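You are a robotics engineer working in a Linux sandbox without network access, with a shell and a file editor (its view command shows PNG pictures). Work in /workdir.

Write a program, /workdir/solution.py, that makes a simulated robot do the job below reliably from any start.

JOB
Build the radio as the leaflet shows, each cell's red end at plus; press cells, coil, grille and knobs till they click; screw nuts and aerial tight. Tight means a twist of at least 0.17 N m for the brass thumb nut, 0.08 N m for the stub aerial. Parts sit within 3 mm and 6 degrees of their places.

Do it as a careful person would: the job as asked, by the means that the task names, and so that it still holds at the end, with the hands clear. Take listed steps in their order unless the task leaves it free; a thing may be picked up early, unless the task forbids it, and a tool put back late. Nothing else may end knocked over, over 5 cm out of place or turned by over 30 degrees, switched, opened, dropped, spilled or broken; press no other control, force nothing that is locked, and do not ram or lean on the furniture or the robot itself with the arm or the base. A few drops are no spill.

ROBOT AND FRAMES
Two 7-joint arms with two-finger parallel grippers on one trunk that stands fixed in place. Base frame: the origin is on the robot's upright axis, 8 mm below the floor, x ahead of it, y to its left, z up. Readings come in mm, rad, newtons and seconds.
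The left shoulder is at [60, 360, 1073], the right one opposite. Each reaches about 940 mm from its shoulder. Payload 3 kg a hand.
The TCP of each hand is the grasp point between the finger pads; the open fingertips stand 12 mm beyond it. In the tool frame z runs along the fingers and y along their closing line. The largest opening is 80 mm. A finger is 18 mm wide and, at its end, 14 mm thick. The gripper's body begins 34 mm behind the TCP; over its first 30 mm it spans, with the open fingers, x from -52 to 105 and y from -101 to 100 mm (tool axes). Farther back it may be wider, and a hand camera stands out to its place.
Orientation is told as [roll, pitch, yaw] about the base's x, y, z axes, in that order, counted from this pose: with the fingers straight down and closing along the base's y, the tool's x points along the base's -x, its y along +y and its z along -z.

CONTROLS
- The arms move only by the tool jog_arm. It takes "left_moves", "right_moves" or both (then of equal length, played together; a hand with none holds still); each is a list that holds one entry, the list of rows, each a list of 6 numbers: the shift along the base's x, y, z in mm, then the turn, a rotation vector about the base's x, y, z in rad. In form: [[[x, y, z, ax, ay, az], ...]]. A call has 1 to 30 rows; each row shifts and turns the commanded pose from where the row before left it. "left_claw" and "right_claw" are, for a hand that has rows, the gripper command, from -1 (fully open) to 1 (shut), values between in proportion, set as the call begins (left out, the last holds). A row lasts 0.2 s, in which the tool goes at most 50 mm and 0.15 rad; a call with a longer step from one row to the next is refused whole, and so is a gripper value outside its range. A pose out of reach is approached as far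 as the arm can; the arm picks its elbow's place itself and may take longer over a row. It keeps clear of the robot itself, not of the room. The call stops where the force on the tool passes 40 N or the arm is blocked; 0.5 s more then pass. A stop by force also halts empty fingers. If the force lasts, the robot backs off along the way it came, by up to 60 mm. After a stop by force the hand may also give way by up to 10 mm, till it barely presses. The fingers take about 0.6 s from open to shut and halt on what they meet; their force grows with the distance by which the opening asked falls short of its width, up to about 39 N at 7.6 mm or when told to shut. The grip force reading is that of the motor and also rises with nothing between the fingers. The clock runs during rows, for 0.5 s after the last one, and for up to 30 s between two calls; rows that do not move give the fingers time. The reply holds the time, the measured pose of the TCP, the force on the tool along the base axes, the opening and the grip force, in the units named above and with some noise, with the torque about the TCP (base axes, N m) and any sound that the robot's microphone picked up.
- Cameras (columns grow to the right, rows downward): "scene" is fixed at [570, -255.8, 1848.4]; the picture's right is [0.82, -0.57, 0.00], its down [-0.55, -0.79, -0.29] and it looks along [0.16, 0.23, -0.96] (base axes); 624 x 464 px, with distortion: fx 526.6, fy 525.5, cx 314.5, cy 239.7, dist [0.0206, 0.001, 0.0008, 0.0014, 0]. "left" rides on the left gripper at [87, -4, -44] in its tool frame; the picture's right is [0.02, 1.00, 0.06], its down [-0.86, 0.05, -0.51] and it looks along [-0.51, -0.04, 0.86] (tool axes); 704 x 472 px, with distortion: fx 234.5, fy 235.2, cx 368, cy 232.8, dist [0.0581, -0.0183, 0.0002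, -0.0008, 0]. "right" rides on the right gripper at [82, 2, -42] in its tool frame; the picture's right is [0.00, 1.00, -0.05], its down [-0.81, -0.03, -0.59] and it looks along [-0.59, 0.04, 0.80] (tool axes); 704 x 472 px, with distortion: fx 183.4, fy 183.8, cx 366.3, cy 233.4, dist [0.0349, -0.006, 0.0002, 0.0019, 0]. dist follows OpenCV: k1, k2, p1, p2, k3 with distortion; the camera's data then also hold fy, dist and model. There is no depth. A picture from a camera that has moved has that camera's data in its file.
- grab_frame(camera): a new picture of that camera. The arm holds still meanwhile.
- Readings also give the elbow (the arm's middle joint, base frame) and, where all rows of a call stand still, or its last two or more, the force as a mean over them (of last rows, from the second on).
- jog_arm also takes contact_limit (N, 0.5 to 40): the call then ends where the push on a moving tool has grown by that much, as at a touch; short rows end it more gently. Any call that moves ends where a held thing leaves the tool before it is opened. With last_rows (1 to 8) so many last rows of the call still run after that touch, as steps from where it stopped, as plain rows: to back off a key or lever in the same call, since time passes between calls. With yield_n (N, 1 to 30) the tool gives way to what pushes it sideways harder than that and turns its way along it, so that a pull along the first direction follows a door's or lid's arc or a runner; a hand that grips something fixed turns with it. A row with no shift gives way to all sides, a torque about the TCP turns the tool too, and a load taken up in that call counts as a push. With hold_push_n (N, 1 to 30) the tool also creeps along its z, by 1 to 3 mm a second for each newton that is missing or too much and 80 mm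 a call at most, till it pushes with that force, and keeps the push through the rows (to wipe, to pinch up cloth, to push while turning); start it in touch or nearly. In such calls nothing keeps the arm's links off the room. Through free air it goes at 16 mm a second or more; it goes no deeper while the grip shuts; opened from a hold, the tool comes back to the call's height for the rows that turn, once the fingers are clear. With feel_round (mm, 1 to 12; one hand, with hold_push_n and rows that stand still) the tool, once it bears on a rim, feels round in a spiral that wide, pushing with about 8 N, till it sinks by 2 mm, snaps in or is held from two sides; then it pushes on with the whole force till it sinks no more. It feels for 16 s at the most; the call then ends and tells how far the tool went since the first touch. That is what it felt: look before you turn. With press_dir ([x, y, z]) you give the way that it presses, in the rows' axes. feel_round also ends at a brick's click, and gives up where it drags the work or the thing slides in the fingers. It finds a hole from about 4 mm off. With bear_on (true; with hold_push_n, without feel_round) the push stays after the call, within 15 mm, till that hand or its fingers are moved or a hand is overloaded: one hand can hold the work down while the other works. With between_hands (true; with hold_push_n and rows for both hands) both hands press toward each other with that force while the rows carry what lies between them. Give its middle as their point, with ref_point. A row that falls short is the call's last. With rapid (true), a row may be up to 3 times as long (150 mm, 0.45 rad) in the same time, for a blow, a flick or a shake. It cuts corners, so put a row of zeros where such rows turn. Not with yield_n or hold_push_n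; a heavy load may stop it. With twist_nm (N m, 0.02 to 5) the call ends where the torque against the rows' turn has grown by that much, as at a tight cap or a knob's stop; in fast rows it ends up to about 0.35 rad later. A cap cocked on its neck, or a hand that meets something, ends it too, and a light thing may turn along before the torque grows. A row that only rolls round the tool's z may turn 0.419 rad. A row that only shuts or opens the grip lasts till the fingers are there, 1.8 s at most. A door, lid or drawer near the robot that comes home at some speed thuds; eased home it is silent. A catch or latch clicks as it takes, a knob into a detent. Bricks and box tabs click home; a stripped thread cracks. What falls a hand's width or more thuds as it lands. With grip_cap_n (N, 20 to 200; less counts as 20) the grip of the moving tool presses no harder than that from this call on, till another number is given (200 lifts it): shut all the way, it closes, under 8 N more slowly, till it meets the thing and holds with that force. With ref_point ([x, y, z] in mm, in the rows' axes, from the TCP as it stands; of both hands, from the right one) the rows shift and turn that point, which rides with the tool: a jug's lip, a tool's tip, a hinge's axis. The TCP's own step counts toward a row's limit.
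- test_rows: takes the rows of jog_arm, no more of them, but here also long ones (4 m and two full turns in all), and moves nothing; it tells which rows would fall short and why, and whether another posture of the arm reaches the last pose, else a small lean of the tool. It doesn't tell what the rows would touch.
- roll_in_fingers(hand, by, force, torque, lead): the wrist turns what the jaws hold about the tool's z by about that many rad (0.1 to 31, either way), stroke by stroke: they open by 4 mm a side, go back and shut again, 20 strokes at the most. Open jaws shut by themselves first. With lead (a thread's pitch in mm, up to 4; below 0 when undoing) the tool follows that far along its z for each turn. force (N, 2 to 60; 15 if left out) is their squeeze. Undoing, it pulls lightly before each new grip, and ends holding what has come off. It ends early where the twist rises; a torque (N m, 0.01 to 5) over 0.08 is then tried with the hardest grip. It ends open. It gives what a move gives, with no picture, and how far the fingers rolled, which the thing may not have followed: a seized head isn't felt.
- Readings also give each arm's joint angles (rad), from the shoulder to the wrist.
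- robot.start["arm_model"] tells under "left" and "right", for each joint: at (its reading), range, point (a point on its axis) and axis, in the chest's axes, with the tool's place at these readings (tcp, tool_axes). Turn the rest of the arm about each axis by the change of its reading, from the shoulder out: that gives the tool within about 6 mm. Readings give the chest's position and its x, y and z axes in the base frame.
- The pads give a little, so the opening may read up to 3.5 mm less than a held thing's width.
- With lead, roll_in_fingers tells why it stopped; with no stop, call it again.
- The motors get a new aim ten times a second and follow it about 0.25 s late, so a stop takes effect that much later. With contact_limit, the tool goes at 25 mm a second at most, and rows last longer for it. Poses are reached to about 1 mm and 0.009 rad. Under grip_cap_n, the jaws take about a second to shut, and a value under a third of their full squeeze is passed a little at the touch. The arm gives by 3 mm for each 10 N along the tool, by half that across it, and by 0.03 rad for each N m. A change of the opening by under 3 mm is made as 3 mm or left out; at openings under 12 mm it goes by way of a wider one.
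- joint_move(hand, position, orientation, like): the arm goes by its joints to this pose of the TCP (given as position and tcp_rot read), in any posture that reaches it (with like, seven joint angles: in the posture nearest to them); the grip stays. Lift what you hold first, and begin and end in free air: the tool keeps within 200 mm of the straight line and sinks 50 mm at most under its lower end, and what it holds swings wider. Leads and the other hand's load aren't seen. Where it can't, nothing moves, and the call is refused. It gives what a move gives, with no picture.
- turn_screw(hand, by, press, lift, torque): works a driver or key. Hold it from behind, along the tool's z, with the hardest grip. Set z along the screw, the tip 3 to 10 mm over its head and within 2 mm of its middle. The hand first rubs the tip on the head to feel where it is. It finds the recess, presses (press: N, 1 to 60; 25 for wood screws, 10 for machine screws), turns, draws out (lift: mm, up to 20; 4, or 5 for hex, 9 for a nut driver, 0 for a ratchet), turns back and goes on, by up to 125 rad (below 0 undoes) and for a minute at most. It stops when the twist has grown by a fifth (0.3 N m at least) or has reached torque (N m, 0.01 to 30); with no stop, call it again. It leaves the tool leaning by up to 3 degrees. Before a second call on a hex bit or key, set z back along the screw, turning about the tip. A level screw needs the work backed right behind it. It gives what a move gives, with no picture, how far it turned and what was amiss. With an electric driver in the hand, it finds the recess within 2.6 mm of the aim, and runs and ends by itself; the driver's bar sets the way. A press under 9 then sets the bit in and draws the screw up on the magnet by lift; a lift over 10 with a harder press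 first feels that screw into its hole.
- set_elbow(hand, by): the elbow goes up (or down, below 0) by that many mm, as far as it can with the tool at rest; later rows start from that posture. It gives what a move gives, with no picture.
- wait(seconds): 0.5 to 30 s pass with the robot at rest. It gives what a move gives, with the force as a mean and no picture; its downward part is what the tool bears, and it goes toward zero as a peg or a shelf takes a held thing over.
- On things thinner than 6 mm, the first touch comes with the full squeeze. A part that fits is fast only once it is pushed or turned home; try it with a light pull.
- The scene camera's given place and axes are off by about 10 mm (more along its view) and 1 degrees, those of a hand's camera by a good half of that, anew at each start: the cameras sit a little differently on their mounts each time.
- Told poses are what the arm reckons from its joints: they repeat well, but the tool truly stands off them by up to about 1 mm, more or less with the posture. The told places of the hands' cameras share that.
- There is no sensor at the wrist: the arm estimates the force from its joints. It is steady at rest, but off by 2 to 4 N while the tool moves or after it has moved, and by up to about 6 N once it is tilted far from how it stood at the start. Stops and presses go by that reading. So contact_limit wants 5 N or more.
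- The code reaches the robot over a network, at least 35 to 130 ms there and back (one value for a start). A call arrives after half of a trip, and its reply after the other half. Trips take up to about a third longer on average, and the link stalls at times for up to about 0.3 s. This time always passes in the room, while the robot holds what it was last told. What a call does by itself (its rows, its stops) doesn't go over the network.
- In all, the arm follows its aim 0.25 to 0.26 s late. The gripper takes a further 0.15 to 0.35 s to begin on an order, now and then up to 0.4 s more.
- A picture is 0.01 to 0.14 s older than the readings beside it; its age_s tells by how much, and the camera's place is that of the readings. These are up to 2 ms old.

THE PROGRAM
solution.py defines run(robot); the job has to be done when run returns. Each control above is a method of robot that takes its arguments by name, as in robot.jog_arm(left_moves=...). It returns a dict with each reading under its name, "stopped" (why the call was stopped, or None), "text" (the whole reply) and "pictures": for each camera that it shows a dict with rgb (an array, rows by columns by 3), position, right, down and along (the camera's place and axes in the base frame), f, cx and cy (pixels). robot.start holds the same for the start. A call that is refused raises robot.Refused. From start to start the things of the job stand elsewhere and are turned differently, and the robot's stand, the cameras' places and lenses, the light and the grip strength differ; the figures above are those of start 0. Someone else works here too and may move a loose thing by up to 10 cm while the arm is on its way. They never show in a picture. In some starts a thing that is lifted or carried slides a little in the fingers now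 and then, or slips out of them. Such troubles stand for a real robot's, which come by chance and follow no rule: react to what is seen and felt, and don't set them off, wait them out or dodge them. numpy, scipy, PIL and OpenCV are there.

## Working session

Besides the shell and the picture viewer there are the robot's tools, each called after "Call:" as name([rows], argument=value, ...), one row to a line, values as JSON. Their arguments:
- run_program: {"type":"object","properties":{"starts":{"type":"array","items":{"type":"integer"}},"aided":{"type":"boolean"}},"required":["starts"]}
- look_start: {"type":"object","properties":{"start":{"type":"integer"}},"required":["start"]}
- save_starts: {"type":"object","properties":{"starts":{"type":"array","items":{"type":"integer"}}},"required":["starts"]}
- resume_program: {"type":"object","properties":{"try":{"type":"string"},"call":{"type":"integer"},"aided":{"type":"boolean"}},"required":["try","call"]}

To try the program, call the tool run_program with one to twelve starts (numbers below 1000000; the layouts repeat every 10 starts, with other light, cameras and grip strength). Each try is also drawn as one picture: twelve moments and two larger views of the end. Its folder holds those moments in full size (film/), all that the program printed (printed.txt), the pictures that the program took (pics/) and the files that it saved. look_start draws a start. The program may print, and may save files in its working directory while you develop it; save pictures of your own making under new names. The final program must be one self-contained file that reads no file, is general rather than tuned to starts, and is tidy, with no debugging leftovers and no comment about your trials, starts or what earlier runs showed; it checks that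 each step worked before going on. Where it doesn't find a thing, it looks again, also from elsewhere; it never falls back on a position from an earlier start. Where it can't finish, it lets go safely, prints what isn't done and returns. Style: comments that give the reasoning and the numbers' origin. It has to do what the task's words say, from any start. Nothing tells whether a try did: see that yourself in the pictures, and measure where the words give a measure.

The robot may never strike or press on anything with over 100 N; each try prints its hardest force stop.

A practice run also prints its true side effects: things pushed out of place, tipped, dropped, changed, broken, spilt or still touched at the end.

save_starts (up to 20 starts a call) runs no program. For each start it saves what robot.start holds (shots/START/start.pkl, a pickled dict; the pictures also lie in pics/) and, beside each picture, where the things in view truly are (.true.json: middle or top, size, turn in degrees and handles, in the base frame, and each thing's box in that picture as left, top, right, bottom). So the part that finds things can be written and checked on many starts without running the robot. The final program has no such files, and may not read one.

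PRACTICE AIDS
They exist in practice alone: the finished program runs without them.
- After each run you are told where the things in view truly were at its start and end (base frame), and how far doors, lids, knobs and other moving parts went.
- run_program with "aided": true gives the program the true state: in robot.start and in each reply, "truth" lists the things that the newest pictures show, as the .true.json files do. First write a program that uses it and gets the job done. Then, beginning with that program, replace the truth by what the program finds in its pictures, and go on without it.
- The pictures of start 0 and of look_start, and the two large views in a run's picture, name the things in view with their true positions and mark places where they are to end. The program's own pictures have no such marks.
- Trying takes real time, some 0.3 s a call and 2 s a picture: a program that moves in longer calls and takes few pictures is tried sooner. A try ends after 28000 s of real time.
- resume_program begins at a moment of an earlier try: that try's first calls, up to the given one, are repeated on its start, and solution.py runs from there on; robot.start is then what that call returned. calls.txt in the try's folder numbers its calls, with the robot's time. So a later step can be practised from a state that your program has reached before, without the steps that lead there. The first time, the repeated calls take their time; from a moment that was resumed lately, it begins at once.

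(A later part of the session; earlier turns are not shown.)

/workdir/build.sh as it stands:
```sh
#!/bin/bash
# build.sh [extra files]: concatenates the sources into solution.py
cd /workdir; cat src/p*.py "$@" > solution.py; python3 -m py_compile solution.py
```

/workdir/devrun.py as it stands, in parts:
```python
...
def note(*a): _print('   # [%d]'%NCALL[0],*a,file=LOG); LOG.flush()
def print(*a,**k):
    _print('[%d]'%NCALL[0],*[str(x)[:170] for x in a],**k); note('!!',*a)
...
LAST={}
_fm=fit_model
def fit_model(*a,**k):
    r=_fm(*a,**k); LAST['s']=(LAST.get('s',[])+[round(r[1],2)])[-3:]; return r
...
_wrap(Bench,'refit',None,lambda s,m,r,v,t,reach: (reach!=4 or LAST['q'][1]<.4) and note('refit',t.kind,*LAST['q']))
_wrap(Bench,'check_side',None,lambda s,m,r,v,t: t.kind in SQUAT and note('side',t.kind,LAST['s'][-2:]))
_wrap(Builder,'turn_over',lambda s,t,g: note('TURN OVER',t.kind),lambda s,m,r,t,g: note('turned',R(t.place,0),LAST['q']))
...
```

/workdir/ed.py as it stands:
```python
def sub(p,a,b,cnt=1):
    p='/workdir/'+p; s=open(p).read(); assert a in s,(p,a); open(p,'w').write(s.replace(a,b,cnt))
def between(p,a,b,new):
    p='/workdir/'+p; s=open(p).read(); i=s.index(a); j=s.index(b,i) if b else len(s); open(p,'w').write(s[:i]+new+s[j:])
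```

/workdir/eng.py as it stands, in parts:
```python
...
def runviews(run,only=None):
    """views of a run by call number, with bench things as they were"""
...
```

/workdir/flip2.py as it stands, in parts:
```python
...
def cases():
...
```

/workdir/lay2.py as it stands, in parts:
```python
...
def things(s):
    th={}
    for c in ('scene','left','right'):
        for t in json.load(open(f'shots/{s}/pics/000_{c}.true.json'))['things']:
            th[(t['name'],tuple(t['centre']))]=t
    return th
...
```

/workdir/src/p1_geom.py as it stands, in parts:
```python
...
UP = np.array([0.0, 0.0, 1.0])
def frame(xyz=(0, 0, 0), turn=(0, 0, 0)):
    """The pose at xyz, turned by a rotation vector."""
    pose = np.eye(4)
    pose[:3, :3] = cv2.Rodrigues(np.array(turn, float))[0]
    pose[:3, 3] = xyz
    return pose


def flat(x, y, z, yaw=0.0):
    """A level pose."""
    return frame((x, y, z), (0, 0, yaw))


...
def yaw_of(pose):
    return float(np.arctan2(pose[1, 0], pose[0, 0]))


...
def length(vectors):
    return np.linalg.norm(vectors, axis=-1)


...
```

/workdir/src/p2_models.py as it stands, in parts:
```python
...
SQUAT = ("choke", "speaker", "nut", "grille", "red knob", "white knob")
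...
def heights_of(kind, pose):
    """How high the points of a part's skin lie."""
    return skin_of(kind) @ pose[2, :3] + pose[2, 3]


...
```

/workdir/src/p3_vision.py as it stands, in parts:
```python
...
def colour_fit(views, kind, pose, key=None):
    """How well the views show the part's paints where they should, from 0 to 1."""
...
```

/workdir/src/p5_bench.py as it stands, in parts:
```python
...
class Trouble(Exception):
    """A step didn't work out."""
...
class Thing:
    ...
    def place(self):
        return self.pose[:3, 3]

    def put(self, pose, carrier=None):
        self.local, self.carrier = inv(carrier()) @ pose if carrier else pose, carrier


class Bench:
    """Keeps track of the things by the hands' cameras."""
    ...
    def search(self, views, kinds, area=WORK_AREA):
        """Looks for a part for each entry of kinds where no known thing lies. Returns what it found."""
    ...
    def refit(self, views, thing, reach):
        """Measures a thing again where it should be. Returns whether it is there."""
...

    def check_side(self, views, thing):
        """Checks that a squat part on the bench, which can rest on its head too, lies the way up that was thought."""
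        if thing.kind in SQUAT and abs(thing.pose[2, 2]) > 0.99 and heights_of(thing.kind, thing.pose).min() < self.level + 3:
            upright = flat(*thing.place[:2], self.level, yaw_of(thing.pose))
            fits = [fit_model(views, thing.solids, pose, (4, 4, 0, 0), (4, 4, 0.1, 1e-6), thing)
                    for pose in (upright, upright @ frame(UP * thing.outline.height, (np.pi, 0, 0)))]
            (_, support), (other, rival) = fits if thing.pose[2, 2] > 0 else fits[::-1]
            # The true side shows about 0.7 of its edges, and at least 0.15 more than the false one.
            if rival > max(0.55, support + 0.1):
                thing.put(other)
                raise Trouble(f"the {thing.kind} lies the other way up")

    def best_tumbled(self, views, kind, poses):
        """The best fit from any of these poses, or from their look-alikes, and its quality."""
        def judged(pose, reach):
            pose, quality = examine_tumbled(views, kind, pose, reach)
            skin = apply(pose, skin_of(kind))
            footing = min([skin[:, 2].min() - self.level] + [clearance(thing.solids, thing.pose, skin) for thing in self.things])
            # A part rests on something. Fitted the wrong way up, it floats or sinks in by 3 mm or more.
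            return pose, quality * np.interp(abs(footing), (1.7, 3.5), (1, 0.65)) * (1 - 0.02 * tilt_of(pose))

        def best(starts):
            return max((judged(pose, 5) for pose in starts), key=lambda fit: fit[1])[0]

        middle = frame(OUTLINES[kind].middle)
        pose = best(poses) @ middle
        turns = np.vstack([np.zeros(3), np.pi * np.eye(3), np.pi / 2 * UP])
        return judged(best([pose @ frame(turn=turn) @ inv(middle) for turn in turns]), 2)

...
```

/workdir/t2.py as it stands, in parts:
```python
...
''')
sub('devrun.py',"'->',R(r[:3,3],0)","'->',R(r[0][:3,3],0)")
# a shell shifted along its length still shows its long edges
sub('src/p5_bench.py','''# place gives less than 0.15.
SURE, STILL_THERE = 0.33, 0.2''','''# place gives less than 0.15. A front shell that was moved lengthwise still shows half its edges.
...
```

```bash
cd /workdir && python3 - <<'E'
from ed import *
between('src/p5_bench.py','    def check_side','    def best_tumbled','''    def check_side(self, views, thing):
        """Checks that a squat part on the bench, which can rest on its head too, lies the way up that was thought."""
        def judged(pose):
            turn = 1e-6 if thing.outline.is_round else 0.1
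            pose, support = fit_model(views, thing.solids, pose, (4, 4, 0, 0), (4, 4, 0.1, turn), thing)
            return pose, support * colour_fit(views, thing.kind, pose, thing)

        on_bench = heights_of(thing.kind, thing.pose).min() < self.level + 3
        if thing.kind in SQUAT and on_bench and abs(thing.pose[2, 2]) > 0.99:
            upright = flat(*thing.place[:2], self.level, yaw_of(thing.pose))
            fits = [judged(upright), judged(upright @ frame(UP * thing.outline.height, (np.pi, 0, 0)))]
            (_, quality), (other, rival) = fits if thing.pose[2, 2] > 0 else fits[::-1]
            if rival > max(0.45, quality + 0.1):  # the true side fits better by 0.15 or more
                thing.put(other)
                raise Trouble(f"the {thing.kind} lies the other way up")

''')
sub('devrun.py',"t.kind in SQUAT and note('side',t.kind,LAST['s'][-2:]))","0)")
E
cat > flip3.py <<'E'
from flip2 import *; import eng
Q=[]; _cf=eng.colour_fit; _fm=eng.fit_model
def fm(*a): r=_fm(*a); Q.append(r[1]); return r
def cf(*a): r=_cf(*a); Q[-1]*=r; return r
eng.fit_model=fm; eng.colour_fit=cf
rows=[]
for run,C in cases():
    V=runviews(run,[n for _,ns in C for n in ns])
    for kind,ns in C:
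        views=[V[n] for n in ns if n in V]
        if not views: continue
        v=views[-1]; t=min([t for t in v.things if t.kind==kind],key=lambda t:length(t.place-v.tool[:3,3]))
        for w in views: w.others=v.others
        t.put(flat(*t.place[:2],v.level,yaw_of(t.pose))); b=Bench(None); b.level=v.level; b.refit(views,t,2)
        try: b.check_side(views,t); r='ok'
        except Trouble: r='FLIP'
        rows.append((kind,run,ns[-1],Q[-2],Q[-1],r))
for k in SQUAT:
    for r in sorted([r for r in rows if r[0]==k],key=lambda r:r[3]-r[4])[:3+5*(k=='nut')]: print('%-10s %s %4d  up %.2f down %.2f %s'%r)
E
timeout 560 python3 -u flip3.py
```

```text
choke      025_start1108  391  up 0.26 down 0.82 FLIP
choke      024_start1107   75  up 0.18 down 0.14 ok
choke      024_start1102  193  up 0.71 down 0.38 ok
speaker    025_start1108  337  up 0.09 down 0.76 FLIP
speaker    023_start5  365  up 0.09 down 0.22 ok
speaker    024_start1100  240  up 0.15 down 0.23 ok
nut        023_start6  486  up 0.41 down 0.78 FLIP
nut        023_start6  465  up 0.47 down 0.78 FLIP
nut        024_start1103  491  up 0.40 down 0.65 FLIP
nut        024_start1103  469  up 0.41 down 0.65 FLIP
nut        025_start1108  118  up 0.50 down 0.68 FLIP
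nut        023_start6  549  up 0.00 down 0.00 ok
nut        024_start1105  481  up 0.00 down 0.00 ok
nut        023_start3  559  up 0.70 down 0.38 ok
grille     025_start1108  283  up 0.45 down 0.68 FLIP
grille     024_start1106  441  up 0.51 down 0.45 ok
grille     024_start1112  511  up 0.44 down 0.33 ok
red knob   025_start1108  172  up 0.38 down 0.73 FLIP
red knob   024_start1112  562  up 0.71 down 0.51 ok
red knob   024_start1106  492  up 0.65 down 0.40 ok
white knob 025_start1108  228  up 0.33 down 0.67 FLIP
white knob 024_start1107  651  up 0.36 down 0.35 ok
white knob 023_start7  652  up 0.38 down 0.37 ok
```

```bash
cd /workdir && sed -n 1,30p lay2.py && cat > t.py <<'E'
from lay2 import things
import numpy as np
rng=np.random.default_rng(0); a=rng.uniform(0,2*np.pi,4000); r=rng.uniform(30,100,4000); D=np.c_[r*np.cos(a),r*np.sin(a)]
S=np.array([(60,360),(60,-360)])
import re
tot=np.zeros(4)
for s in range(10):
    T=things(s); out=[]
    for k,t in (T.items() if isinstance(T,dict) else T):
        if not re.search('radio|choke|coil|cell|nut|grille|aerial',k) or 'shell' in k: continue
        p=np.array(t['middle'][:2] if isinstance(t,dict) else t[:2]); d=np.linalg.norm((p+D)[:,None]-S,axis=2).min(1)
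        P=np.array([(d>x).mean() for x in (885,905,925,945)]); tot+=P
        if P[0]>0: out.append('%s %s %d %.2f'%(k[:14],p.astype(int).tolist(),np.linalg.norm(p-S,axis=1).min(),P[0]))
    print(s,out)
print(tot/10/14)
E
python3 t.py
```

```text
import json,pickle,glob,collections
def things(s):
    th={}
    for c in ('scene','left','right'):
        for t in json.load(open(f'shots/{s}/pics/000_{c}.true.json'))['things']:
            th[(t['name'],tuple(t['centre']))]=t
    return th
if __name__=='__main__':
  S=sorted(int(p.split('/')[1]) for p in glob.glob('shots/*'))
  keys=collections.Counter()
  for s in S:
    a=things(s);b=things(s%10)
    for t in a.values():
        keys[(t['name'],tuple(t['size']),t['tilt'],tuple(sorted(set(t)-{'box','name','centre','size','yaw','tilt','foot_top_z'})))]+=1
    if s>=10: print(s,[(k,t['yaw']) for k,t in a.items() if k not in b or b[k]['yaw']!=t['yaw']])
  for k,v in keys.items(): print(k,v)Traceback (most recent call last):
  File "/workdir/t.py", line 10, in <module>
    if not re.search('radio|choke|coil|cell|nut|grille|aerial',k) or 'shell' in k: continue
           ~~~~~~~~~^^^^^^^^^^^^^^^^^^^^^^^^^^^^^^^^^^^^^^^^^^^^^
    return _compile(pattern, flags).search(string)
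           ~~~~~~~~~~~~~~~~~~~~~~~~~~~~~~~^^^^^^^^
TypeError: expected string or bytes-like object, got 'tuple'
```

```bash
cd /workdir && sed -i "s/for k,t in (T.items() if isinstance(T,dict) else T):/for (k,c),t in T.items():/; s/p=np.array(t\['middle'\]\[:2\] if isinstance(t,dict) else t\[:2\])/p=np.array(c[:2])/" t.py && python3 t.py
```

```text
0 ['green radio bo [846, 207] 800 0.03', 'black speaker  [906, 108] 882 0.50']
1 ['black speaker  [889, 253] 835 0.19']
2 ['green radio bo [847, 336] 787 0.00', 'black speaker  [872, 194] 828 0.15']
3 ['green radio bo [890, 303] 831 0.17', 'brass thumb nu [810, -52] 810 0.05']
4 ['blue radio boa [903, 231] 852 0.32', 'black speaker  [894, 141] 862 0.39']
5 ['round radio sp [869, 49] 866 0.38', 'green radio bo [841, 244] 789 0.00', 'black speaker  [890, 154] 855 0.34']
6 ['blue radio boa [915, 137] 883 0.51', 'black speaker  [836, 71] 828 0.14']
7 ['green radio bo [904, 241] 852 0.31', 'black speaker  [854, 126] 827 0.14']
8 ['blue radio boa [880, 256] 826 0.13', 'black speaker  [837, 112] 815 0.08']
9 ['blue radio boa [928, 292] 870 0.44', 'black speaker  [861, 200] 816 0.08']
[0.03099643 0.0176125  0.00791786 0.0027875 ]
```

```bash
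cd /workdir && ./build.sh devrun.py && rm -rf src_028 && cp -r src src_028
```

```text
(no output)
```

Call:
run_program(starts=[1200,1201,1202,1203,1204,1205,1206,1207,1208,1209,1219,1216])

```text
start 1200: the program ran to its end; ended at 1182 s after 583 calls; force stops 0; side effects: none; picture: runs/028_start1200/film.png
truly, at the start (base frame, mm): radio back shell middle [747.0, -40.0, 766.0], turned -104.0 degrees; red choke middle [652.0, -223.0, 751.0], turned 122.0 degrees; round radio speaker middle [793.0, 118.0, 752.0], turned -81.0 degrees; blue radio board middle [784.0, 281.0, 762.0], turned -101.0 degrees; green radio board middle [846.0, 207.0, 762.0], turned -83.0 degrees; radio front shell middle [901.0, -325.0, 759.0], turned -118.0 degrees; copper aerial coil middle [645.0, 253.0, 745.0], turned -68.0 degrees; purple laptop cell middle [600.0, 155.0, 746.0], turned -112.0 degrees; purple laptop cell middle [675.0, 170.0, 746.0], turned -102.0 degrees; brass thumb nut middle [629.0, -187.0, 745.0], turned -92.0 degrees; brass thumb nut middle [594.0, -290.0, 745.0], turned -104.0 degrees; black speaker grille middle [906.0, 108.0, 745.0], turned -114.0 degrees; red radio knob middle [736.0, 136.0, 746.0], turned -97.0 degrees; white radio knob middle [766.0, -273.0, 746.0], turned -51.0 degrees; stub aerial middle [658.0, -371.0, 772.0], turned -116.0 degrees
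truly, at the end (base frame, mm): radio back shell middle [650.0, -32.0, 766.0], turned -90.0 degrees; blue radio board middle [614.0, -45.0, 770.0], turned -88.0 degrees; radio front shell middle [650.0, -32.0, 775.0], turned -90.0 degrees; brass thumb nut middle [702.0, -134.0, 790.0], turned -134.0 degrees; brass thumb nut middle [599.0, 70.0, 790.0], turned -101.0 degrees; black speaker grille middle [650.0, 30.0, 788.0], turned -129.0 degrees; red radio knob middle [614.0, -45.0, 792.0], turned -82.0 degrees; white radio knob middle [614.0, -110.0, 792.0], turned 24.0 degrees; stub aerial middle [700.0, 68.0, 819.0], turned -84.0 degrees; round silver motor middle [630.0, -574.0, 764.0], turned -84.0 degrees; teal block battery middle [730.0, -577.0, 761.0], turned -50.0 degrees; white phone charger middle [717.0, -659.0, 751.0], turned -158.0 degrees; porcelain lamp holder middle [802.0, 636.0, 752.0], turned -108.0 degrees; green screwdriver middle [804.0, -491.0, 749.0], turned -9.0 degrees; tall blue capacitor middle [834.0, -683.0, 758.0], turned -67.0 degrees; porcelain lamp holder middle [831.0, 491.0, 752.0], turned -66.0 degrees
[583] The radio is built.

start 1201: the program ran to its end; ended at 1335 s after 673 calls; force stops 1, the hardest at 40 N; side effects: none; picture: runs/028_start1201/film.png
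truly, at the start (base frame, mm): radio back shell middle [792.0, 19.0, 761.0], turned -107.0 degrees; red choke middle [742.0, -219.0, 746.0], turned 34.0 degrees; round radio speaker middle [802.0, 250.0, 747.0], turned -89.0 degrees; blue radio board middle [743.0, 330.0, 757.0], turned -69.0 degrees; green radio board middle [843.0, 332.0, 757.0], turned -126.0 degrees; radio front shell middle [867.0, -260.0, 754.0], turned -79.0 degrees; copper aerial coil middle [596.0, -109.0, 740.0], turned 83.0 degrees; purple laptop cell middle [577.0, 107.0, 741.0], turned 110.0 degrees; purple laptop cell middle [669.0, 302.0, 741.0], turned -88.0 degrees; brass thumb nut middle [581.0, 284.0, 740.0], turned -76.0 degrees; brass thumb nut middle [672.0, -138.0, 740.0], turned -60.0 degrees; black speaker grille middle [889.0, 253.0, 740.0], turned -84.0 degrees; red radio knob middle [648.0, 232.0, 741.0], turned -102.0 degrees; white radio knob middle [642.0, -248.0, 741.0], turned -76.0 degrees; stub aerial middle [663.0, -320.0, 767.0], turned -57.0 degrees
truly, at the end (base frame, mm): radio back shell middle [710.0, 30.0, 761.0], turned -106.0 degrees; radio front shell middle [710.0, 30.0, 770.0], turned -106.0 degrees; brass thumb nut middle [688.0, 142.0, 785.0], turned -96.0 degrees; brass thumb nut middle [731.0, -83.0, 785.0], turned 121.0 degrees; black speaker grille middle [728.0, 89.0, 783.0], turned -86.0 degrees; red radio knob middle [672.0, 28.0, 787.0], turned -114.0 degrees; white radio knob middle [654.0, -35.0, 787.0], turned -63.0 degrees; stub aerial middle [786.0, 112.0, 814.0], turned -25.0 degrees; round silver motor middle [627.0, -551.0, 759.0], turned -121.0 degrees; porcelain lamp holder middle [738.0, 625.0, 747.0], turned -105.0 degrees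; porcelain lamp holder middle [735.0, 548.0, 747.0], turned -123.0 degrees; teal block battery middle [692.0, -462.0, 756.0], turned -116.0 degrees; white phone charger middle [753.0, -547.0, 746.0], turned -55.0 degrees; tall blue capacitor middle [827.0, -592.0, 753.0], turned -94.0 degrees; black lamp collar middle [825.0, 694.0, 747.0], turned -87.0 degrees; blue marker middle [843.0, -500.0, 742.0], turned 6.0 degrees
[365] Trying again: the right arm was stopped: stopped in row 1 (right hand): the held thing left the tool; the commanded pose is now the measured one.
[430] Trying again: the left arm was stopped: stopped in row 5 (left hand): the force on the tool passed its limit at 40 N (the readings are from after the stop); the commanded
[673] The radio is built.

start 1202: the program ran to its end; ended at 1285 s after 649 calls; force stops 1, the hardest at 40 N; side effects: none; picture: runs/028_start1202/film.png
truly, at the start (base frame, mm): radio back shell middle [731.0, -1.0, 765.0], turned -85.0 degrees; red choke middle [693.0, -159.0, 750.0], turned -68.0 degrees; round radio speaker middle [779.0, 185.0, 751.0], turned -90.0 degrees; blue radio board middle [754.0, 301.0, 761.0], turned -78.0 degrees; green radio board middle [847.0, 336.0, 761.0], turned -76.0 degrees; radio front shell middle [839.0, -281.0, 758.0], turned -89.0 degrees; copper aerial coil middle [613.0, 127.0, 744.0], turned -76.0 degrees; purple laptop cell middle [587.0, 253.0, 745.0], turned -105.0 degrees; purple laptop cell middle [699.0, 273.0, 745.0], turned -75.0 degrees; brass thumb nut middle [593.0, -164.0, 744.0], turned -81.0 degrees; brass thumb nut middle [677.0, -230.0, 744.0], turned -106.0 degrees; black speaker grille middle [872.0, 194.0, 744.0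], turned -73.0 degrees; red radio knob middle [713.0, -212.0, 745.0], turned -110.0 degrees; white radio knob middle [683.0, 156.0, 745.0], turned -61.0 degrees; stub aerial middle [597.0, -308.0, 771.0], turned -114.0 degrees; teal block battery middle [639.0, -471.0, 760.0], turned -58.0 degrees
truly, at the end (base frame, mm): radio back shell middle [639.0, -2.0, 765.0], turned -90.0 degrees; green radio board middle [603.0, -81.0, 769.0], turned -90.0 degrees; radio front shell middle [639.0, -2.0, 774.0], turned -90.0 degrees; brass thumb nut middle [586.0, 100.0, 789.0], turned -81.0 degrees; brass thumb nut middle [691.0, -104.0, 789.0], turned -138.0 degrees; black speaker grille middle [639.0, 60.0, 786.0], turned -87.0 degrees; red radio knob middle [603.0, -14.0, 791.0], turned -155.0 degrees; white radio knob middle [603.0, -81.0, 791.0], turned -46.0 degrees; stub aerial middle [689.0, 98.0, 818.0], turned -78.0 degrees; round silver motor middle [671.0, -556.0, 763.0], turned -140.0 degrees; teal block battery middle [639.0, -471.0, 760.0], turned -58.0 degrees; white phone charger middle [760.0, -583.0, 750.0], turned -62.0 degrees; green screwdriver middle [806.0, -452.0, 748.0], turned 6.0 degrees; tall blue capacitor middle [833.0, -564.0, 757.0], turned -103.0 degrees; blue marker middle [836.0, -509.0, 746.0], turned 13.0 degrees; white pocket tray middle [801.0, -786.0, 747.0], turned -88.0 degrees
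[121] Trying again: the cell isn't where it was.
[649] The radio is built.

start 1203: the program ran to its end; ended at 1588 s after 768 calls; force stops 0; side effects: none; picture: runs/028_start1203/film.png
truly, at the start (base frame, mm): radio back shell middle [669.0, 46.0, 764.0], turned -90.0 degrees; red choke middle [729.0, -127.0, 749.0], turned 85.0 degrees; round radio speaker middle [776.0, 247.0, 750.0], turned -75.0 degrees; blue radio board middle [767.0, 340.0, 760.0], turned -93.0 degrees; green radio board middle [890.0, 302.0, 760.0], turned -67.0 degrees; radio front shell middle [846.0, -239.0, 757.0], turned -82.0 degrees; copper aerial coil middle [684.0, 348.0, 743.0], turned 101.0 degrees; purple laptop cell middle [556.0, 332.0, 744.0], turned -86.0 degrees; purple laptop cell middle [565.0, 135.0, 744.0], turned 80.0 degrees; brass thumb nut middle [810.0, -52.0, 743.0], turned -110.0 degrees; brass thumb nut middle [627.0, -225.0, 743.0], turned -41.0 degrees; black speaker grille middle [818.0, 184.0, 743.0], turned -64.0 degrees; red radio knob middle [634.0, -152.0, 744.0], turned -97.0 degrees; white radio knob middle [671.0, 250.0, 744.0], turned -95.0 degrees; stub aerial middle [632.0, -297.0, 770.0], turned -121.0 degrees; porcelain lamp holder middle [697.0, 588.0, 750.0], turned -142.0 degrees
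truly, at the end (base frame, mm): radio back shell middle [668.0, 44.0, 764.0], turned -90.0 degrees; radio front shell middle [669.0, 44.0, 773.0], turned -90.0 degrees; brass thumb nut middle [720.0, -59.0, 788.0], turned -133.0 degrees; brass thumb nut middle [617.0, 146.0, 788.0], turned -29.0 degrees; black speaker grille middle [669.0, 106.0, 785.0], turned -108.0 degrees; red radio knob middle [633.0, 32.0, 790.0], turned -83.0 degrees; white radio knob middle [632.0, -34.0, 790.0], turned -45.0 degrees; stub aerial middle [719.0, 144.0, 817.0], turned -85.0 degrees; round silver motor middle [633.0, -593.0, 762.0], turned -147.0 degrees; teal block battery middle [681.0, -523.0, 759.0], turned -20.0 degrees; porcelain lamp holder middle [697.0, 588.0, 750.0], turned -142.0 degrees; porcelain lamp holder middle [711.0, 687.0, 750.0], turned -83.0 degrees; white phone charger middle [746.0, -537.0, 749.0], turned -71.0 degrees; black lamp collar middle [778.0, 656.0, 750.0], turned -138.0 degrees; tall blue capacitor middle [814.0, -576.0, 756.0], turned -64.0 degrees; white pocket tray middle [810.0, -761.0, 746.0], turned -87.0 degrees
[81] Trying again: the left arm was stopped: stopped in row 1 (left hand): the held thing left the tool; the commanded pose is now the measured one.
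[237] Trying again: the right arm was stopped: stopped in row 6 (right hand): the held thing left the tool; the commanded pose is now the measured one.
[630] Trying again: the white knob isn't where it was.
[768] The radio is built.

start 1204: the program ran to its end; ended at 1546 s after 811 calls; force stops 0; side effects: none; picture: runs/028_start1204/film.png
truly, at the start (base frame, mm): radio back shell middle [771.0, -99.0, 761.0], turned -83.0 degrees; red choke middle [617.0, -170.0, 747.0], turned 42.0 degrees; round radio speaker middle [807.0, 117.0, 748.0], turned -90.0 degrees; blue radio board middle [903.0, 231.0, 758.0], turned -74.0 degrees; green radio board middle [763.0, 229.0, 758.0], turned -123.0 degrees; radio front shell middle [853.0, -377.0, 755.0], turned -92.0 degrees; copper aerial coil middle [677.0, 229.0, 741.0], turned -114.0 degrees; purple laptop cell middle [696.0, 116.0, 742.0], turned 84.0 degrees; purple laptop cell middle [609.0, 154.0, 742.0], turned 88.0 degrees; brass thumb nut middle [613.0, -218.0, 741.0], turned -81.0 degrees; brass thumb nut middle [635.0, -278.0, 741.0], turned -86.0 degrees; black speaker grille middle [894.0, 141.0, 741.0], turned -99.0 degrees; red radio knob middle [735.0, 63.0, 742.0], turned -100.0 degrees; white radio knob middle [727.0, -332.0, 742.0], turned -104.0 degrees; stub aerial middle [613.0, -330.0, 768.0], turned -108.0 degrees; porcelain lamp holder middle [794.0, 454.0, 748.0], turned -52.0 degrees
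truly, at the end (base frame, mm): radio back shell middle [675.0, -63.0, 761.0], turned -90.0 degrees; blue radio board middle [639.0, -75.0, 766.0], turned -90.0 degrees; radio front shell middle [674.0, -62.0, 771.0], turned -90.0 degrees; brass thumb nut middle [727.0, -165.0, 785.0], turned -97.0 degrees; brass thumb nut middle [623.0, 39.0, 785.0], turned -125.0 degrees; black speaker grille middle [674.0, 0.0, 783.0], turned -109.0 degrees; red radio knob middle [639.0, -75.0, 788.0], turned -110.0 degrees; white radio knob middle [638.0, -140.0, 788.0], turned -120.0 degrees; stub aerial middle [724.0, 38.0, 815.0], turned -71.0 degrees; round silver motor middle [622.0, -617.0, 760.0], turned -149.0 degrees; teal block battery middle [665.0, -560.0, 757.0], turned -101.0 degrees; white phone charger middle [709.0, -637.0, 747.0], turned -79.0 degrees; green screwdriver middle [814.0, -535.0, 745.0], turned 7.0 degrees; tall blue capacitor middle [814.0, -677.0, 754.0], turned -89.0 degrees; porcelain lamp holder middle [794.0, 454.0, 748.0], turned -52.0 degrees; blue marker middle [856.0, -597.0, 743.0], turned 9.0 degrees
[63] Trying again: the left arm was stopped: stopped in row 1 (left hand): the held thing left the tool; the commanded pose is now the measured one.
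[337] Trying again: the green board isn't where it was.
[533] Trying again: the right arm was stopped: stopped in row 6 (right hand): the held thing left the tool; the commanded pose is now the measured one.
[811] The radio is built.

start 1205: the program ran to its end; ended at 1389 s after 686 calls; force stops 0; side effects: none; picture: runs/028_start1205/film.png
truly, at the start (base frame, mm): radio back shell middle [729.0, -70.0, 753.0], turned -87.0 degrees; red choke middle [726.0, -253.0, 739.0], turned 141.0 degrees; round radio speaker middle [869.0, 49.0, 740.0], turned -84.0 degrees; blue radio board middle [758.0, 221.0, 750.0], turned -44.0 degrees; green radio board middle [841.0, 244.0, 750.0], turned -95.0 degrees; radio front shell middle [922.0, -328.0, 747.0], turned -80.0 degrees; copper aerial coil middle [607.0, -324.0, 733.0], turned 15.0 degrees; purple laptop cell middle [604.0, 183.0, 734.0], turned -126.0 degrees; purple laptop cell middle [670.0, 212.0, 734.0], turned -83.0 degrees; brass thumb nut middle [587.0, -151.0, 733.0], turned -96.0 degrees; brass thumb nut middle [636.0, 87.0, 733.0], turned -105.0 degrees; black speaker grille middle [890.0, 154.0, 733.0], turned -93.0 degrees; red radio knob middle [742.0, 89.0, 734.0], turned -52.0 degrees; white radio knob middle [643.0, -219.0, 734.0], turned -110.0 degrees; stub aerial middle [739.0, -405.0, 760.0], turned -95.0 degrees; teal block battery middle [697.0, -521.0, 749.0], turned -53.0 degrees
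truly, at the end (base frame, mm): radio back shell middle [688.0, -61.0, 753.0], turned -90.0 degrees; blue radio board middle [652.0, -74.0, 758.0], turned -88.0 degrees; radio front shell middle [688.0, -61.0, 763.0], turned -90.0 degrees; brass thumb nut middle [636.0, 41.0, 777.0], turned -31.0 degrees; brass thumb nut middle [740.0, -163.0, 777.0], turned -156.0 degrees; black speaker grille middle [688.0, 1.0, 775.0], turned -63.0 degrees; red radio knob middle [652.0, -74.0, 780.0], turned -37.0 degrees; white radio knob middle [652.0, -139.0, 780.0], turned -125.0 degrees; stub aerial middle [738.0, 39.0, 807.0], turned -60.0 degrees; round silver motor middle [626.0, -680.0, 752.0], turned -82.0 degrees; teal block battery middle [697.0, -521.0, 749.0], turned -53.0 degrees; porcelain lamp holder middle [755.0, 568.0, 740.0], turned -39.0 degrees; white phone charger middle [764.0, -681.0, 739.0], turned -56.0 degrees; green screwdriver middle [803.0, -545.0, 737.0], turned 48.0 degrees; tall blue capacitor middle [814.0, -647.0, 746.0], turned -84.0 degrees; porcelain lamp holder middle [814.0, 488.0, 740.0], turned -58.0 degrees
[188] Trying again: the right arm was stopped: stopped in row 1 (right hand): the held thing left the tool; the commanded pose is now the measured one.
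[686] The radio is built.

start 1206: the program ran to its end; ended at 1275 s after 611 calls; force stops 0; side effects: none; picture: runs/028_start1206/film.png
truly, at the start (base frame, mm): radio back shell middle [659.0, -7.0, 764.0], turned -76.0 degrees; red choke middle [529.0, -186.0, 749.0], turned -61.0 degrees; round radio speaker middle [752.0, 199.0, 750.0], turned -90.0 degrees; blue radio board middle [915.0, 137.0, 760.0], turned -99.0 degrees; green radio board middle [720.0, 322.0, 760.0], turned -79.0 degrees; radio front shell middle [770.0, -268.0, 757.0], turned -73.0 degrees; copper aerial coil middle [554.0, 246.0, 743.0], turned 76.0 degrees; purple laptop cell middle [670.0, 270.0, 744.0], turned 111.0 degrees; purple laptop cell middle [589.0, 180.0, 744.0], turned -97.0 degrees; brass thumb nut middle [573.0, -69.0, 743.0], turned -120.0 degrees; brass thumb nut middle [518.0, -239.0, 743.0], turned -70.0 degrees; black speaker grille middle [836.0, 71.0, 743.0], turned -90.0 degrees; red radio knob middle [526.0, 33.0, 744.0], turned -83.0 degrees; white radio knob middle [638.0, -212.0, 744.0], turned -119.0 degrees; stub aerial middle [644.0, -308.0, 770.0], turned -114.0 degrees; teal block battery middle [615.0, -504.0, 759.0], turned -56.0 degrees
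truly, at the end (base frame, mm): radio back shell middle [659.0, -9.0, 764.0], turned -76.0 degrees; blue radio board middle [627.0, -29.0, 768.0], turned -77.0 degrees; radio front shell middle [659.0, -8.0, 773.0], turned -76.0 degrees; brass thumb nut middle [585.0, 78.0, 788.0], turned -46.0 degrees; brass thumb nut middle [733.0, -96.0, 788.0], turned -63.0 degrees; black speaker grille middle [644.0, 52.0, 785.0], turned -105.0 degrees; red radio knob middle [627.0, -29.0, 790.0], turned -159.0 degrees; white radio knob middle [643.0, -93.0, 790.0], turned -104.0 degrees; stub aerial middle [684.0, 101.0, 817.0], turned -75.0 degrees; round silver motor middle [542.0, -571.0, 762.0], turned -148.0 degrees; white phone charger middle [651.0, -584.0, 749.0], turned -79.0 degrees; teal block battery middle [615.0, -504.0, 759.0], turned -56.0 degrees; tall blue capacitor middle [713.0, -623.0, 756.0], turned -70.0 degrees; porcelain lamp holder middle [730.0, 573.0, 750.0], turned -144.0 degrees; dark red scent bottle middle [773.0, -635.0, 769.0], turned -103.0 degrees; green screwdriver middle [747.0, -460.0, 747.0], turned 36.0 degrees
[82] Trying again: the cell isn't where it was.
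[611] The radio is built.

start 1207: the program ran to its end; ended at 1277 s after 656 calls; force stops 0; side effects: none; picture: runs/028_start1207/film.png
truly, at the start (base frame, mm): radio back shell middle [804.0, -56.0, 761.0], turned -82.0 degrees; red choke middle [656.0, -88.0, 746.0], turned -106.0 degrees; round radio speaker middle [742.0, 112.0, 747.0], turned -69.0 degrees; blue radio board middle [776.0, 261.0, 757.0], turned -68.0 degrees; green radio board middle [904.0, 241.0, 757.0], turned -80.0 degrees; radio front shell middle [874.0, -351.0, 754.0], turned -105.0 degrees; copper aerial coil middle [662.0, -189.0, 740.0], turned 177.0 degrees; purple laptop cell middle [616.0, 131.0, 741.0], turned -93.0 degrees; purple laptop cell middle [653.0, 232.0, 741.0], turned -22.0 degrees; brass thumb nut middle [636.0, -257.0, 740.0], turned -62.0 degrees; brass thumb nut middle [686.0, 125.0, 740.0], turned -105.0 degrees; black speaker grille middle [854.0, 126.0, 740.0], turned -102.0 degrees; red radio knob middle [761.0, -258.0, 741.0], turned -95.0 degrees; white radio knob middle [670.0, 44.0, 741.0], turned -91.0 degrees; stub aerial middle [710.0, -329.0, 767.0], turned -133.0 degrees; teal block battery middle [709.0, -549.0, 756.0], turned -121.0 degrees
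truly, at the end (base frame, mm): radio back shell middle [698.0, -75.0, 761.0], turned -81.0 degrees; round radio speaker middle [689.0, -14.0, 759.0], turned -30.0 degrees; blue radio board middle [664.0, -92.0, 765.0], turned -81.0 degrees; green radio board middle [675.0, -158.0, 765.0], turned -81.0 degrees; radio front shell middle [698.0, -75.0, 770.0], turned -81.0 degrees; brass thumb nut middle [765.0, -168.0, 785.0], turned -96.0 degrees; brass thumb nut middle [631.0, 18.0, 785.0], turned -123.0 degrees; black speaker grille middle [689.0, -14.0, 782.0], turned -123.0 degrees; red radio knob middle [664.0, -92.0, 787.0], turned -56.0 degrees; white radio knob middle [675.0, -158.0, 787.0], turned -112.0 degrees; stub aerial middle [732.0, 31.0, 814.0], turned -107.0 degrees; round silver motor middle [678.0, -651.0, 759.0], turned -61.0 degrees; teal block battery middle [709.0, -549.0, 756.0], turned -121.0 degrees; white phone charger middle [833.0, -607.0, 746.0], turned -92.0 degrees; green screwdriver middle [889.0, -520.0, 744.0], turned 6.0 degrees; black lamp collar middle [883.0, 556.0, 747.0], turned -132.0 degrees
[656] The radio is built.

start 1208: the program ran to its end; ended at 1281 s after 588 calls; force stops 0; side effects: none; picture: runs/028_start1208/film.png
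truly, at the start (base frame, mm): radio back shell middle [708.0, 21.0, 755.0], turned -80.0 degrees; red choke middle [643.0, -170.0, 740.0], turned -92.0 degrees; round radio speaker middle [763.0, 207.0, 741.0], turned -92.0 degrees; blue radio board middle [880.0, 256.0, 751.0], turned -93.0 degrees; green radio board middle [816.0, 330.0, 751.0], turned -58.0 degrees; radio front shell middle [799.0, -242.0, 748.0], turned -84.0 degrees; copper aerial coil middle [577.0, -125.0, 734.0], turned -164.0 degrees; purple laptop cell middle [516.0, 265.0, 735.0], turned -85.0 degrees; purple laptop cell middle [641.0, 304.0, 735.0], turned -28.0 degrees; brass thumb nut middle [588.0, 163.0, 734.0], turned -69.0 degrees; brass thumb nut middle [566.0, -167.0, 734.0], turned -93.0 degrees; black speaker grille middle [837.0, 112.0, 734.0], turned -61.0 degrees; red radio knob middle [619.0, -253.0, 735.0], turned -101.0 degrees; white radio knob middle [629.0, 195.0, 735.0], turned -67.0 degrees; stub aerial middle [575.0, -283.0, 761.0], turned -117.0 degrees; porcelain lamp holder middle [721.0, 550.0, 741.0], turned -94.0 degrees
truly, at the end (base frame, mm): radio back shell middle [697.0, 15.0, 755.0], turned -79.0 degrees; radio front shell middle [698.0, 16.0, 764.0], turned -79.0 degrees; brass thumb nut middle [767.0, -75.0, 779.0], turned -91.0 degrees; brass thumb nut middle [628.0, 106.0, 779.0], turned -80.0 degrees; black speaker grille middle [686.0, 76.0, 776.0], turned -51.0 degrees; red radio knob middle [665.0, -3.0, 781.0], turned -90.0 degrees; white radio knob middle [677.0, -68.0, 781.0], turned -87.0 degrees; stub aerial middle [728.0, 123.0, 808.0], turned -88.0 degrees; round silver motor middle [585.0, -581.0, 753.0], turned -135.0 degrees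; teal block battery middle [646.0, -559.0, 750.0], turned -70.0 degrees; porcelain lamp holder middle [643.0, 660.0, 741.0], turned -134.0 degrees; white phone charger middle [697.0, -531.0, 740.0], turned -69.0 degrees; porcelain lamp holder middle [721.0, 550.0, 741.0], turned -94.0 degrees; black lamp collar middle [737.0, 638.0, 741.0], turned -106.0 degrees; tall blue capacitor middle [805.0, -600.0, 747.0], turned -91.0 degrees; brown switch dome middle [815.0, 574.0, 739.0], turned -74.0 degrees
[588] The radio is built.

start 1209: the program ran to its end; ended at 1353 s after 621 calls; force stops 0; side effects: none; picture: runs/028_start1209/film.png
truly, at the start (base frame, mm): radio back shell middle [725.0, 78.0, 765.0], turned -102.0 degrees; red choke middle [602.0, -75.0, 750.0], turned -79.0 degrees; round radio speaker middle [781.0, 242.0, 751.0], turned -101.0 degrees; blue radio board middle [929.0, 292.0, 761.0], turned 63.0 degrees; green radio board middle [844.0, 351.0, 761.0], turned 87.0 degrees; radio front shell middle [857.0, -258.0, 758.0], turned -109.0 degrees; copper aerial coil middle [605.0, 84.0, 744.0], turned -84.0 degrees; purple laptop cell middle [549.0, 342.0, 745.0], turned -91.0 degrees; purple laptop cell middle [653.0, 316.0, 745.0], turned -33.0 degrees; brass thumb nut middle [579.0, -147.0, 744.0], turned -91.0 degrees; brass thumb nut middle [666.0, -210.0, 744.0], turned -85.0 degrees; black speaker grille middle [862.0, 200.0, 744.0], turned -62.0 degrees; red radio knob middle [637.0, -178.0, 745.0], turned -79.0 degrees; white radio knob middle [705.0, 253.0, 745.0], turned -116.0 degrees; stub aerial middle [693.0, -268.0, 771.0], turned -51.0 degrees
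truly, at the end (base frame, mm): radio back shell middle [697.0, 59.0, 765.0], turned -102.0 degrees; radio front shell middle [697.0, 60.0, 774.0], turned -102.0 degrees; brass thumb nut middle [667.0, 170.0, 789.0], turned -71.0 degrees; brass thumb nut middle [726.0, -51.0, 789.0], turned -129.0 degrees; black speaker grille middle [710.0, 121.0, 786.0], turned 46.0 degrees; red radio knob middle [659.0, 56.0, 791.0], turned -61.0 degrees; white radio knob middle [645.0, -10.0, 791.0], turned -129.0 degrees; stub aerial middle [767.0, 147.0, 818.0], turned -19.0 degrees; round silver motor middle [642.0, -587.0, 763.0], turned -95.0 degrees; teal block battery middle [687.0, -515.0, 760.0], turned -125.0 degrees; white phone charger middle [740.0, -582.0, 750.0], turned -85.0 degrees; porcelain lamp holder middle [740.0, 640.0, 751.0], turned -45.0 degrees; porcelain lamp holder middle [736.0, 729.0, 751.0], turned -111.0 degrees; black lamp collar middle [807.0, 678.0, 751.0], turned -119.0 degrees; tall blue capacitor middle [883.0, -583.0, 757.0], turned -114.0 degrees; white pocket tray middle [828.0, -754.0, 747.0], turned -86.0 degrees
[74] Trying again: the coil isn't where it was.
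[621] The radio is built.

start 1219: the program ran to its end; ended at 1495 s after 745 calls; force stops 0; side effects: none; picture: runs/028_start1219/film.png
truly, at the start (base frame, mm): radio back shell middle [725.0, 78.0, 765.0], turned -102.0 degrees; red choke middle [602.0, -75.0, 750.0], turned -79.0 degrees; round radio speaker middle [781.0, 242.0, 751.0], turned -101.0 degrees; blue radio board middle [929.0, 292.0, 761.0], turned 63.0 degrees; green radio board middle [844.0, 351.0, 761.0], turned 87.0 degrees; radio front shell middle [857.0, -258.0, 758.0], turned -109.0 degrees; copper aerial coil middle [605.0, 84.0, 744.0], turned -84.0 degrees; purple laptop cell middle [549.0, 342.0, 745.0], turned -91.0 degrees; purple laptop cell middle [653.0, 316.0, 745.0], turned -33.0 degrees; brass thumb nut middle [579.0, -147.0, 744.0], turned -91.0 degrees; brass thumb nut middle [666.0, -210.0, 744.0], turned -85.0 degrees; black speaker grille middle [862.0, 200.0, 744.0], turned -62.0 degrees; red radio knob middle [637.0, -178.0, 745.0], turned -79.0 degrees; white radio knob middle [705.0, 253.0, 745.0], turned -116.0 degrees; stub aerial middle [693.0, -268.0, 771.0], turned -51.0 degrees; green screwdriver middle [854.0, -421.0, 748.0], turned 6.0 degrees
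truly, at the end (base frame, mm): radio back shell middle [699.0, 61.0, 765.0], turned -102.0 degrees; radio front shell middle [699.0, 62.0, 774.0], turned -102.0 degrees; brass thumb nut middle [669.0, 171.0, 789.0], turned -49.0 degrees; brass thumb nut middle [729.0, -50.0, 789.0], turned -111.0 degrees; black speaker grille middle [712.0, 122.0, 786.0], turned 47.0 degrees; red radio knob middle [662.0, 57.0, 791.0], turned -61.0 degrees; white radio knob middle [648.0, -8.0, 791.0], turned -129.0 degrees; stub aerial middle [769.0, 149.0, 818.0], turned -18.0 degrees; round silver motor middle [642.0, -587.0, 763.0], turned -95.0 degrees; teal block battery middle [687.0, -515.0, 760.0], turned -125.0 degrees; white phone charger middle [740.0, -582.0, 750.0], turned -85.0 degrees; porcelain lamp holder middle [740.0, 640.0, 751.0], turned -45.0 degrees; porcelain lamp holder middle [736.0, 729.0, 751.0], turned -111.0 degrees; black lamp collar middle [807.0, 678.0, 751.0], turned -119.0 degrees; tall blue capacitor middle [883.0, -583.0, 757.0], turned -114.0 degrees; white pocket tray middle [828.0, -754.0, 747.0], turned -86.0 degrees
[130] Trying again: the left arm was stopped: stopped in row 4 (left hand): the held thing left the tool; the commanded pose is now the measured one.
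[305] Trying again: the green board isn't where it was.
[745] The radio is built.

start 1216: the program ran to its end; ended at 1199 s after 610 calls; force stops 1, the hardest at 40 N; side effects: none; picture: runs/028_start1216/film.png
truly, at the start (base frame, mm): radio back shell middle [659.0, -7.0, 764.0], turned -76.0 degrees; red choke middle [529.0, -186.0, 749.0], turned -61.0 degrees; round radio speaker middle [752.0, 199.0, 750.0], turned -90.0 degrees; blue radio board middle [915.0, 137.0, 760.0], turned -99.0 degrees; green radio board middle [720.0, 322.0, 760.0], turned -79.0 degrees; radio front shell middle [770.0, -268.0, 757.0], turned -73.0 degrees; copper aerial coil middle [554.0, 246.0, 743.0], turned 76.0 degrees; purple laptop cell middle [670.0, 270.0, 744.0], turned 111.0 degrees; purple laptop cell middle [589.0, 180.0, 744.0], turned -97.0 degrees; brass thumb nut middle [573.0, -69.0, 743.0], turned -120.0 degrees; brass thumb nut middle [518.0, -239.0, 743.0], turned -70.0 degrees; black speaker grille middle [836.0, 71.0, 743.0], turned -90.0 degrees; red radio knob middle [526.0, 33.0, 744.0], turned -83.0 degrees; white radio knob middle [638.0, -212.0, 744.0], turned -119.0 degrees; stub aerial middle [644.0, -308.0, 770.0], turned -114.0 degrees; teal block battery middle [615.0, -504.0, 759.0], turned -56.0 degrees
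truly, at the end (base frame, mm): radio back shell middle [660.0, -9.0, 764.0], turned -77.0 degrees; blue radio board middle [628.0, -29.0, 768.0], turned -76.0 degrees; radio front shell middle [660.0, -8.0, 773.0], turned -76.0 degrees; brass thumb nut middle [734.0, -96.0, 788.0], turned -72.0 degrees; brass thumb nut middle [586.0, 78.0, 788.0], turned -55.0 degrees; black speaker grille middle [646.0, 52.0, 785.0], turned -151.0 degrees; red radio knob middle [628.0, -29.0, 790.0], turned -160.0 degrees; white radio knob middle [643.0, -93.0, 790.0], turned -106.0 degrees; stub aerial middle [685.0, 101.0, 817.0], turned -68.0 degrees; round silver motor middle [542.0, -571.0, 762.0], turned -148.0 degrees; white phone charger middle [651.0, -584.0, 749.0], turned -79.0 degrees; teal block battery middle [615.0, -504.0, 759.0], turned -56.0 degrees; tall blue capacitor middle [713.0, -623.0, 756.0], turned -70.0 degrees; porcelain lamp holder middle [730.0, 573.0, 750.0], turned -144.0 degrees; dark red scent bottle middle [773.0, -635.0, 769.0], turned -103.0 degrees; porcelain lamp holder middle [757.0, 672.0, 750.0], turned -153.0 degrees
[81] Trying again: the coil doesn't click.
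[610] The radio is built.
```

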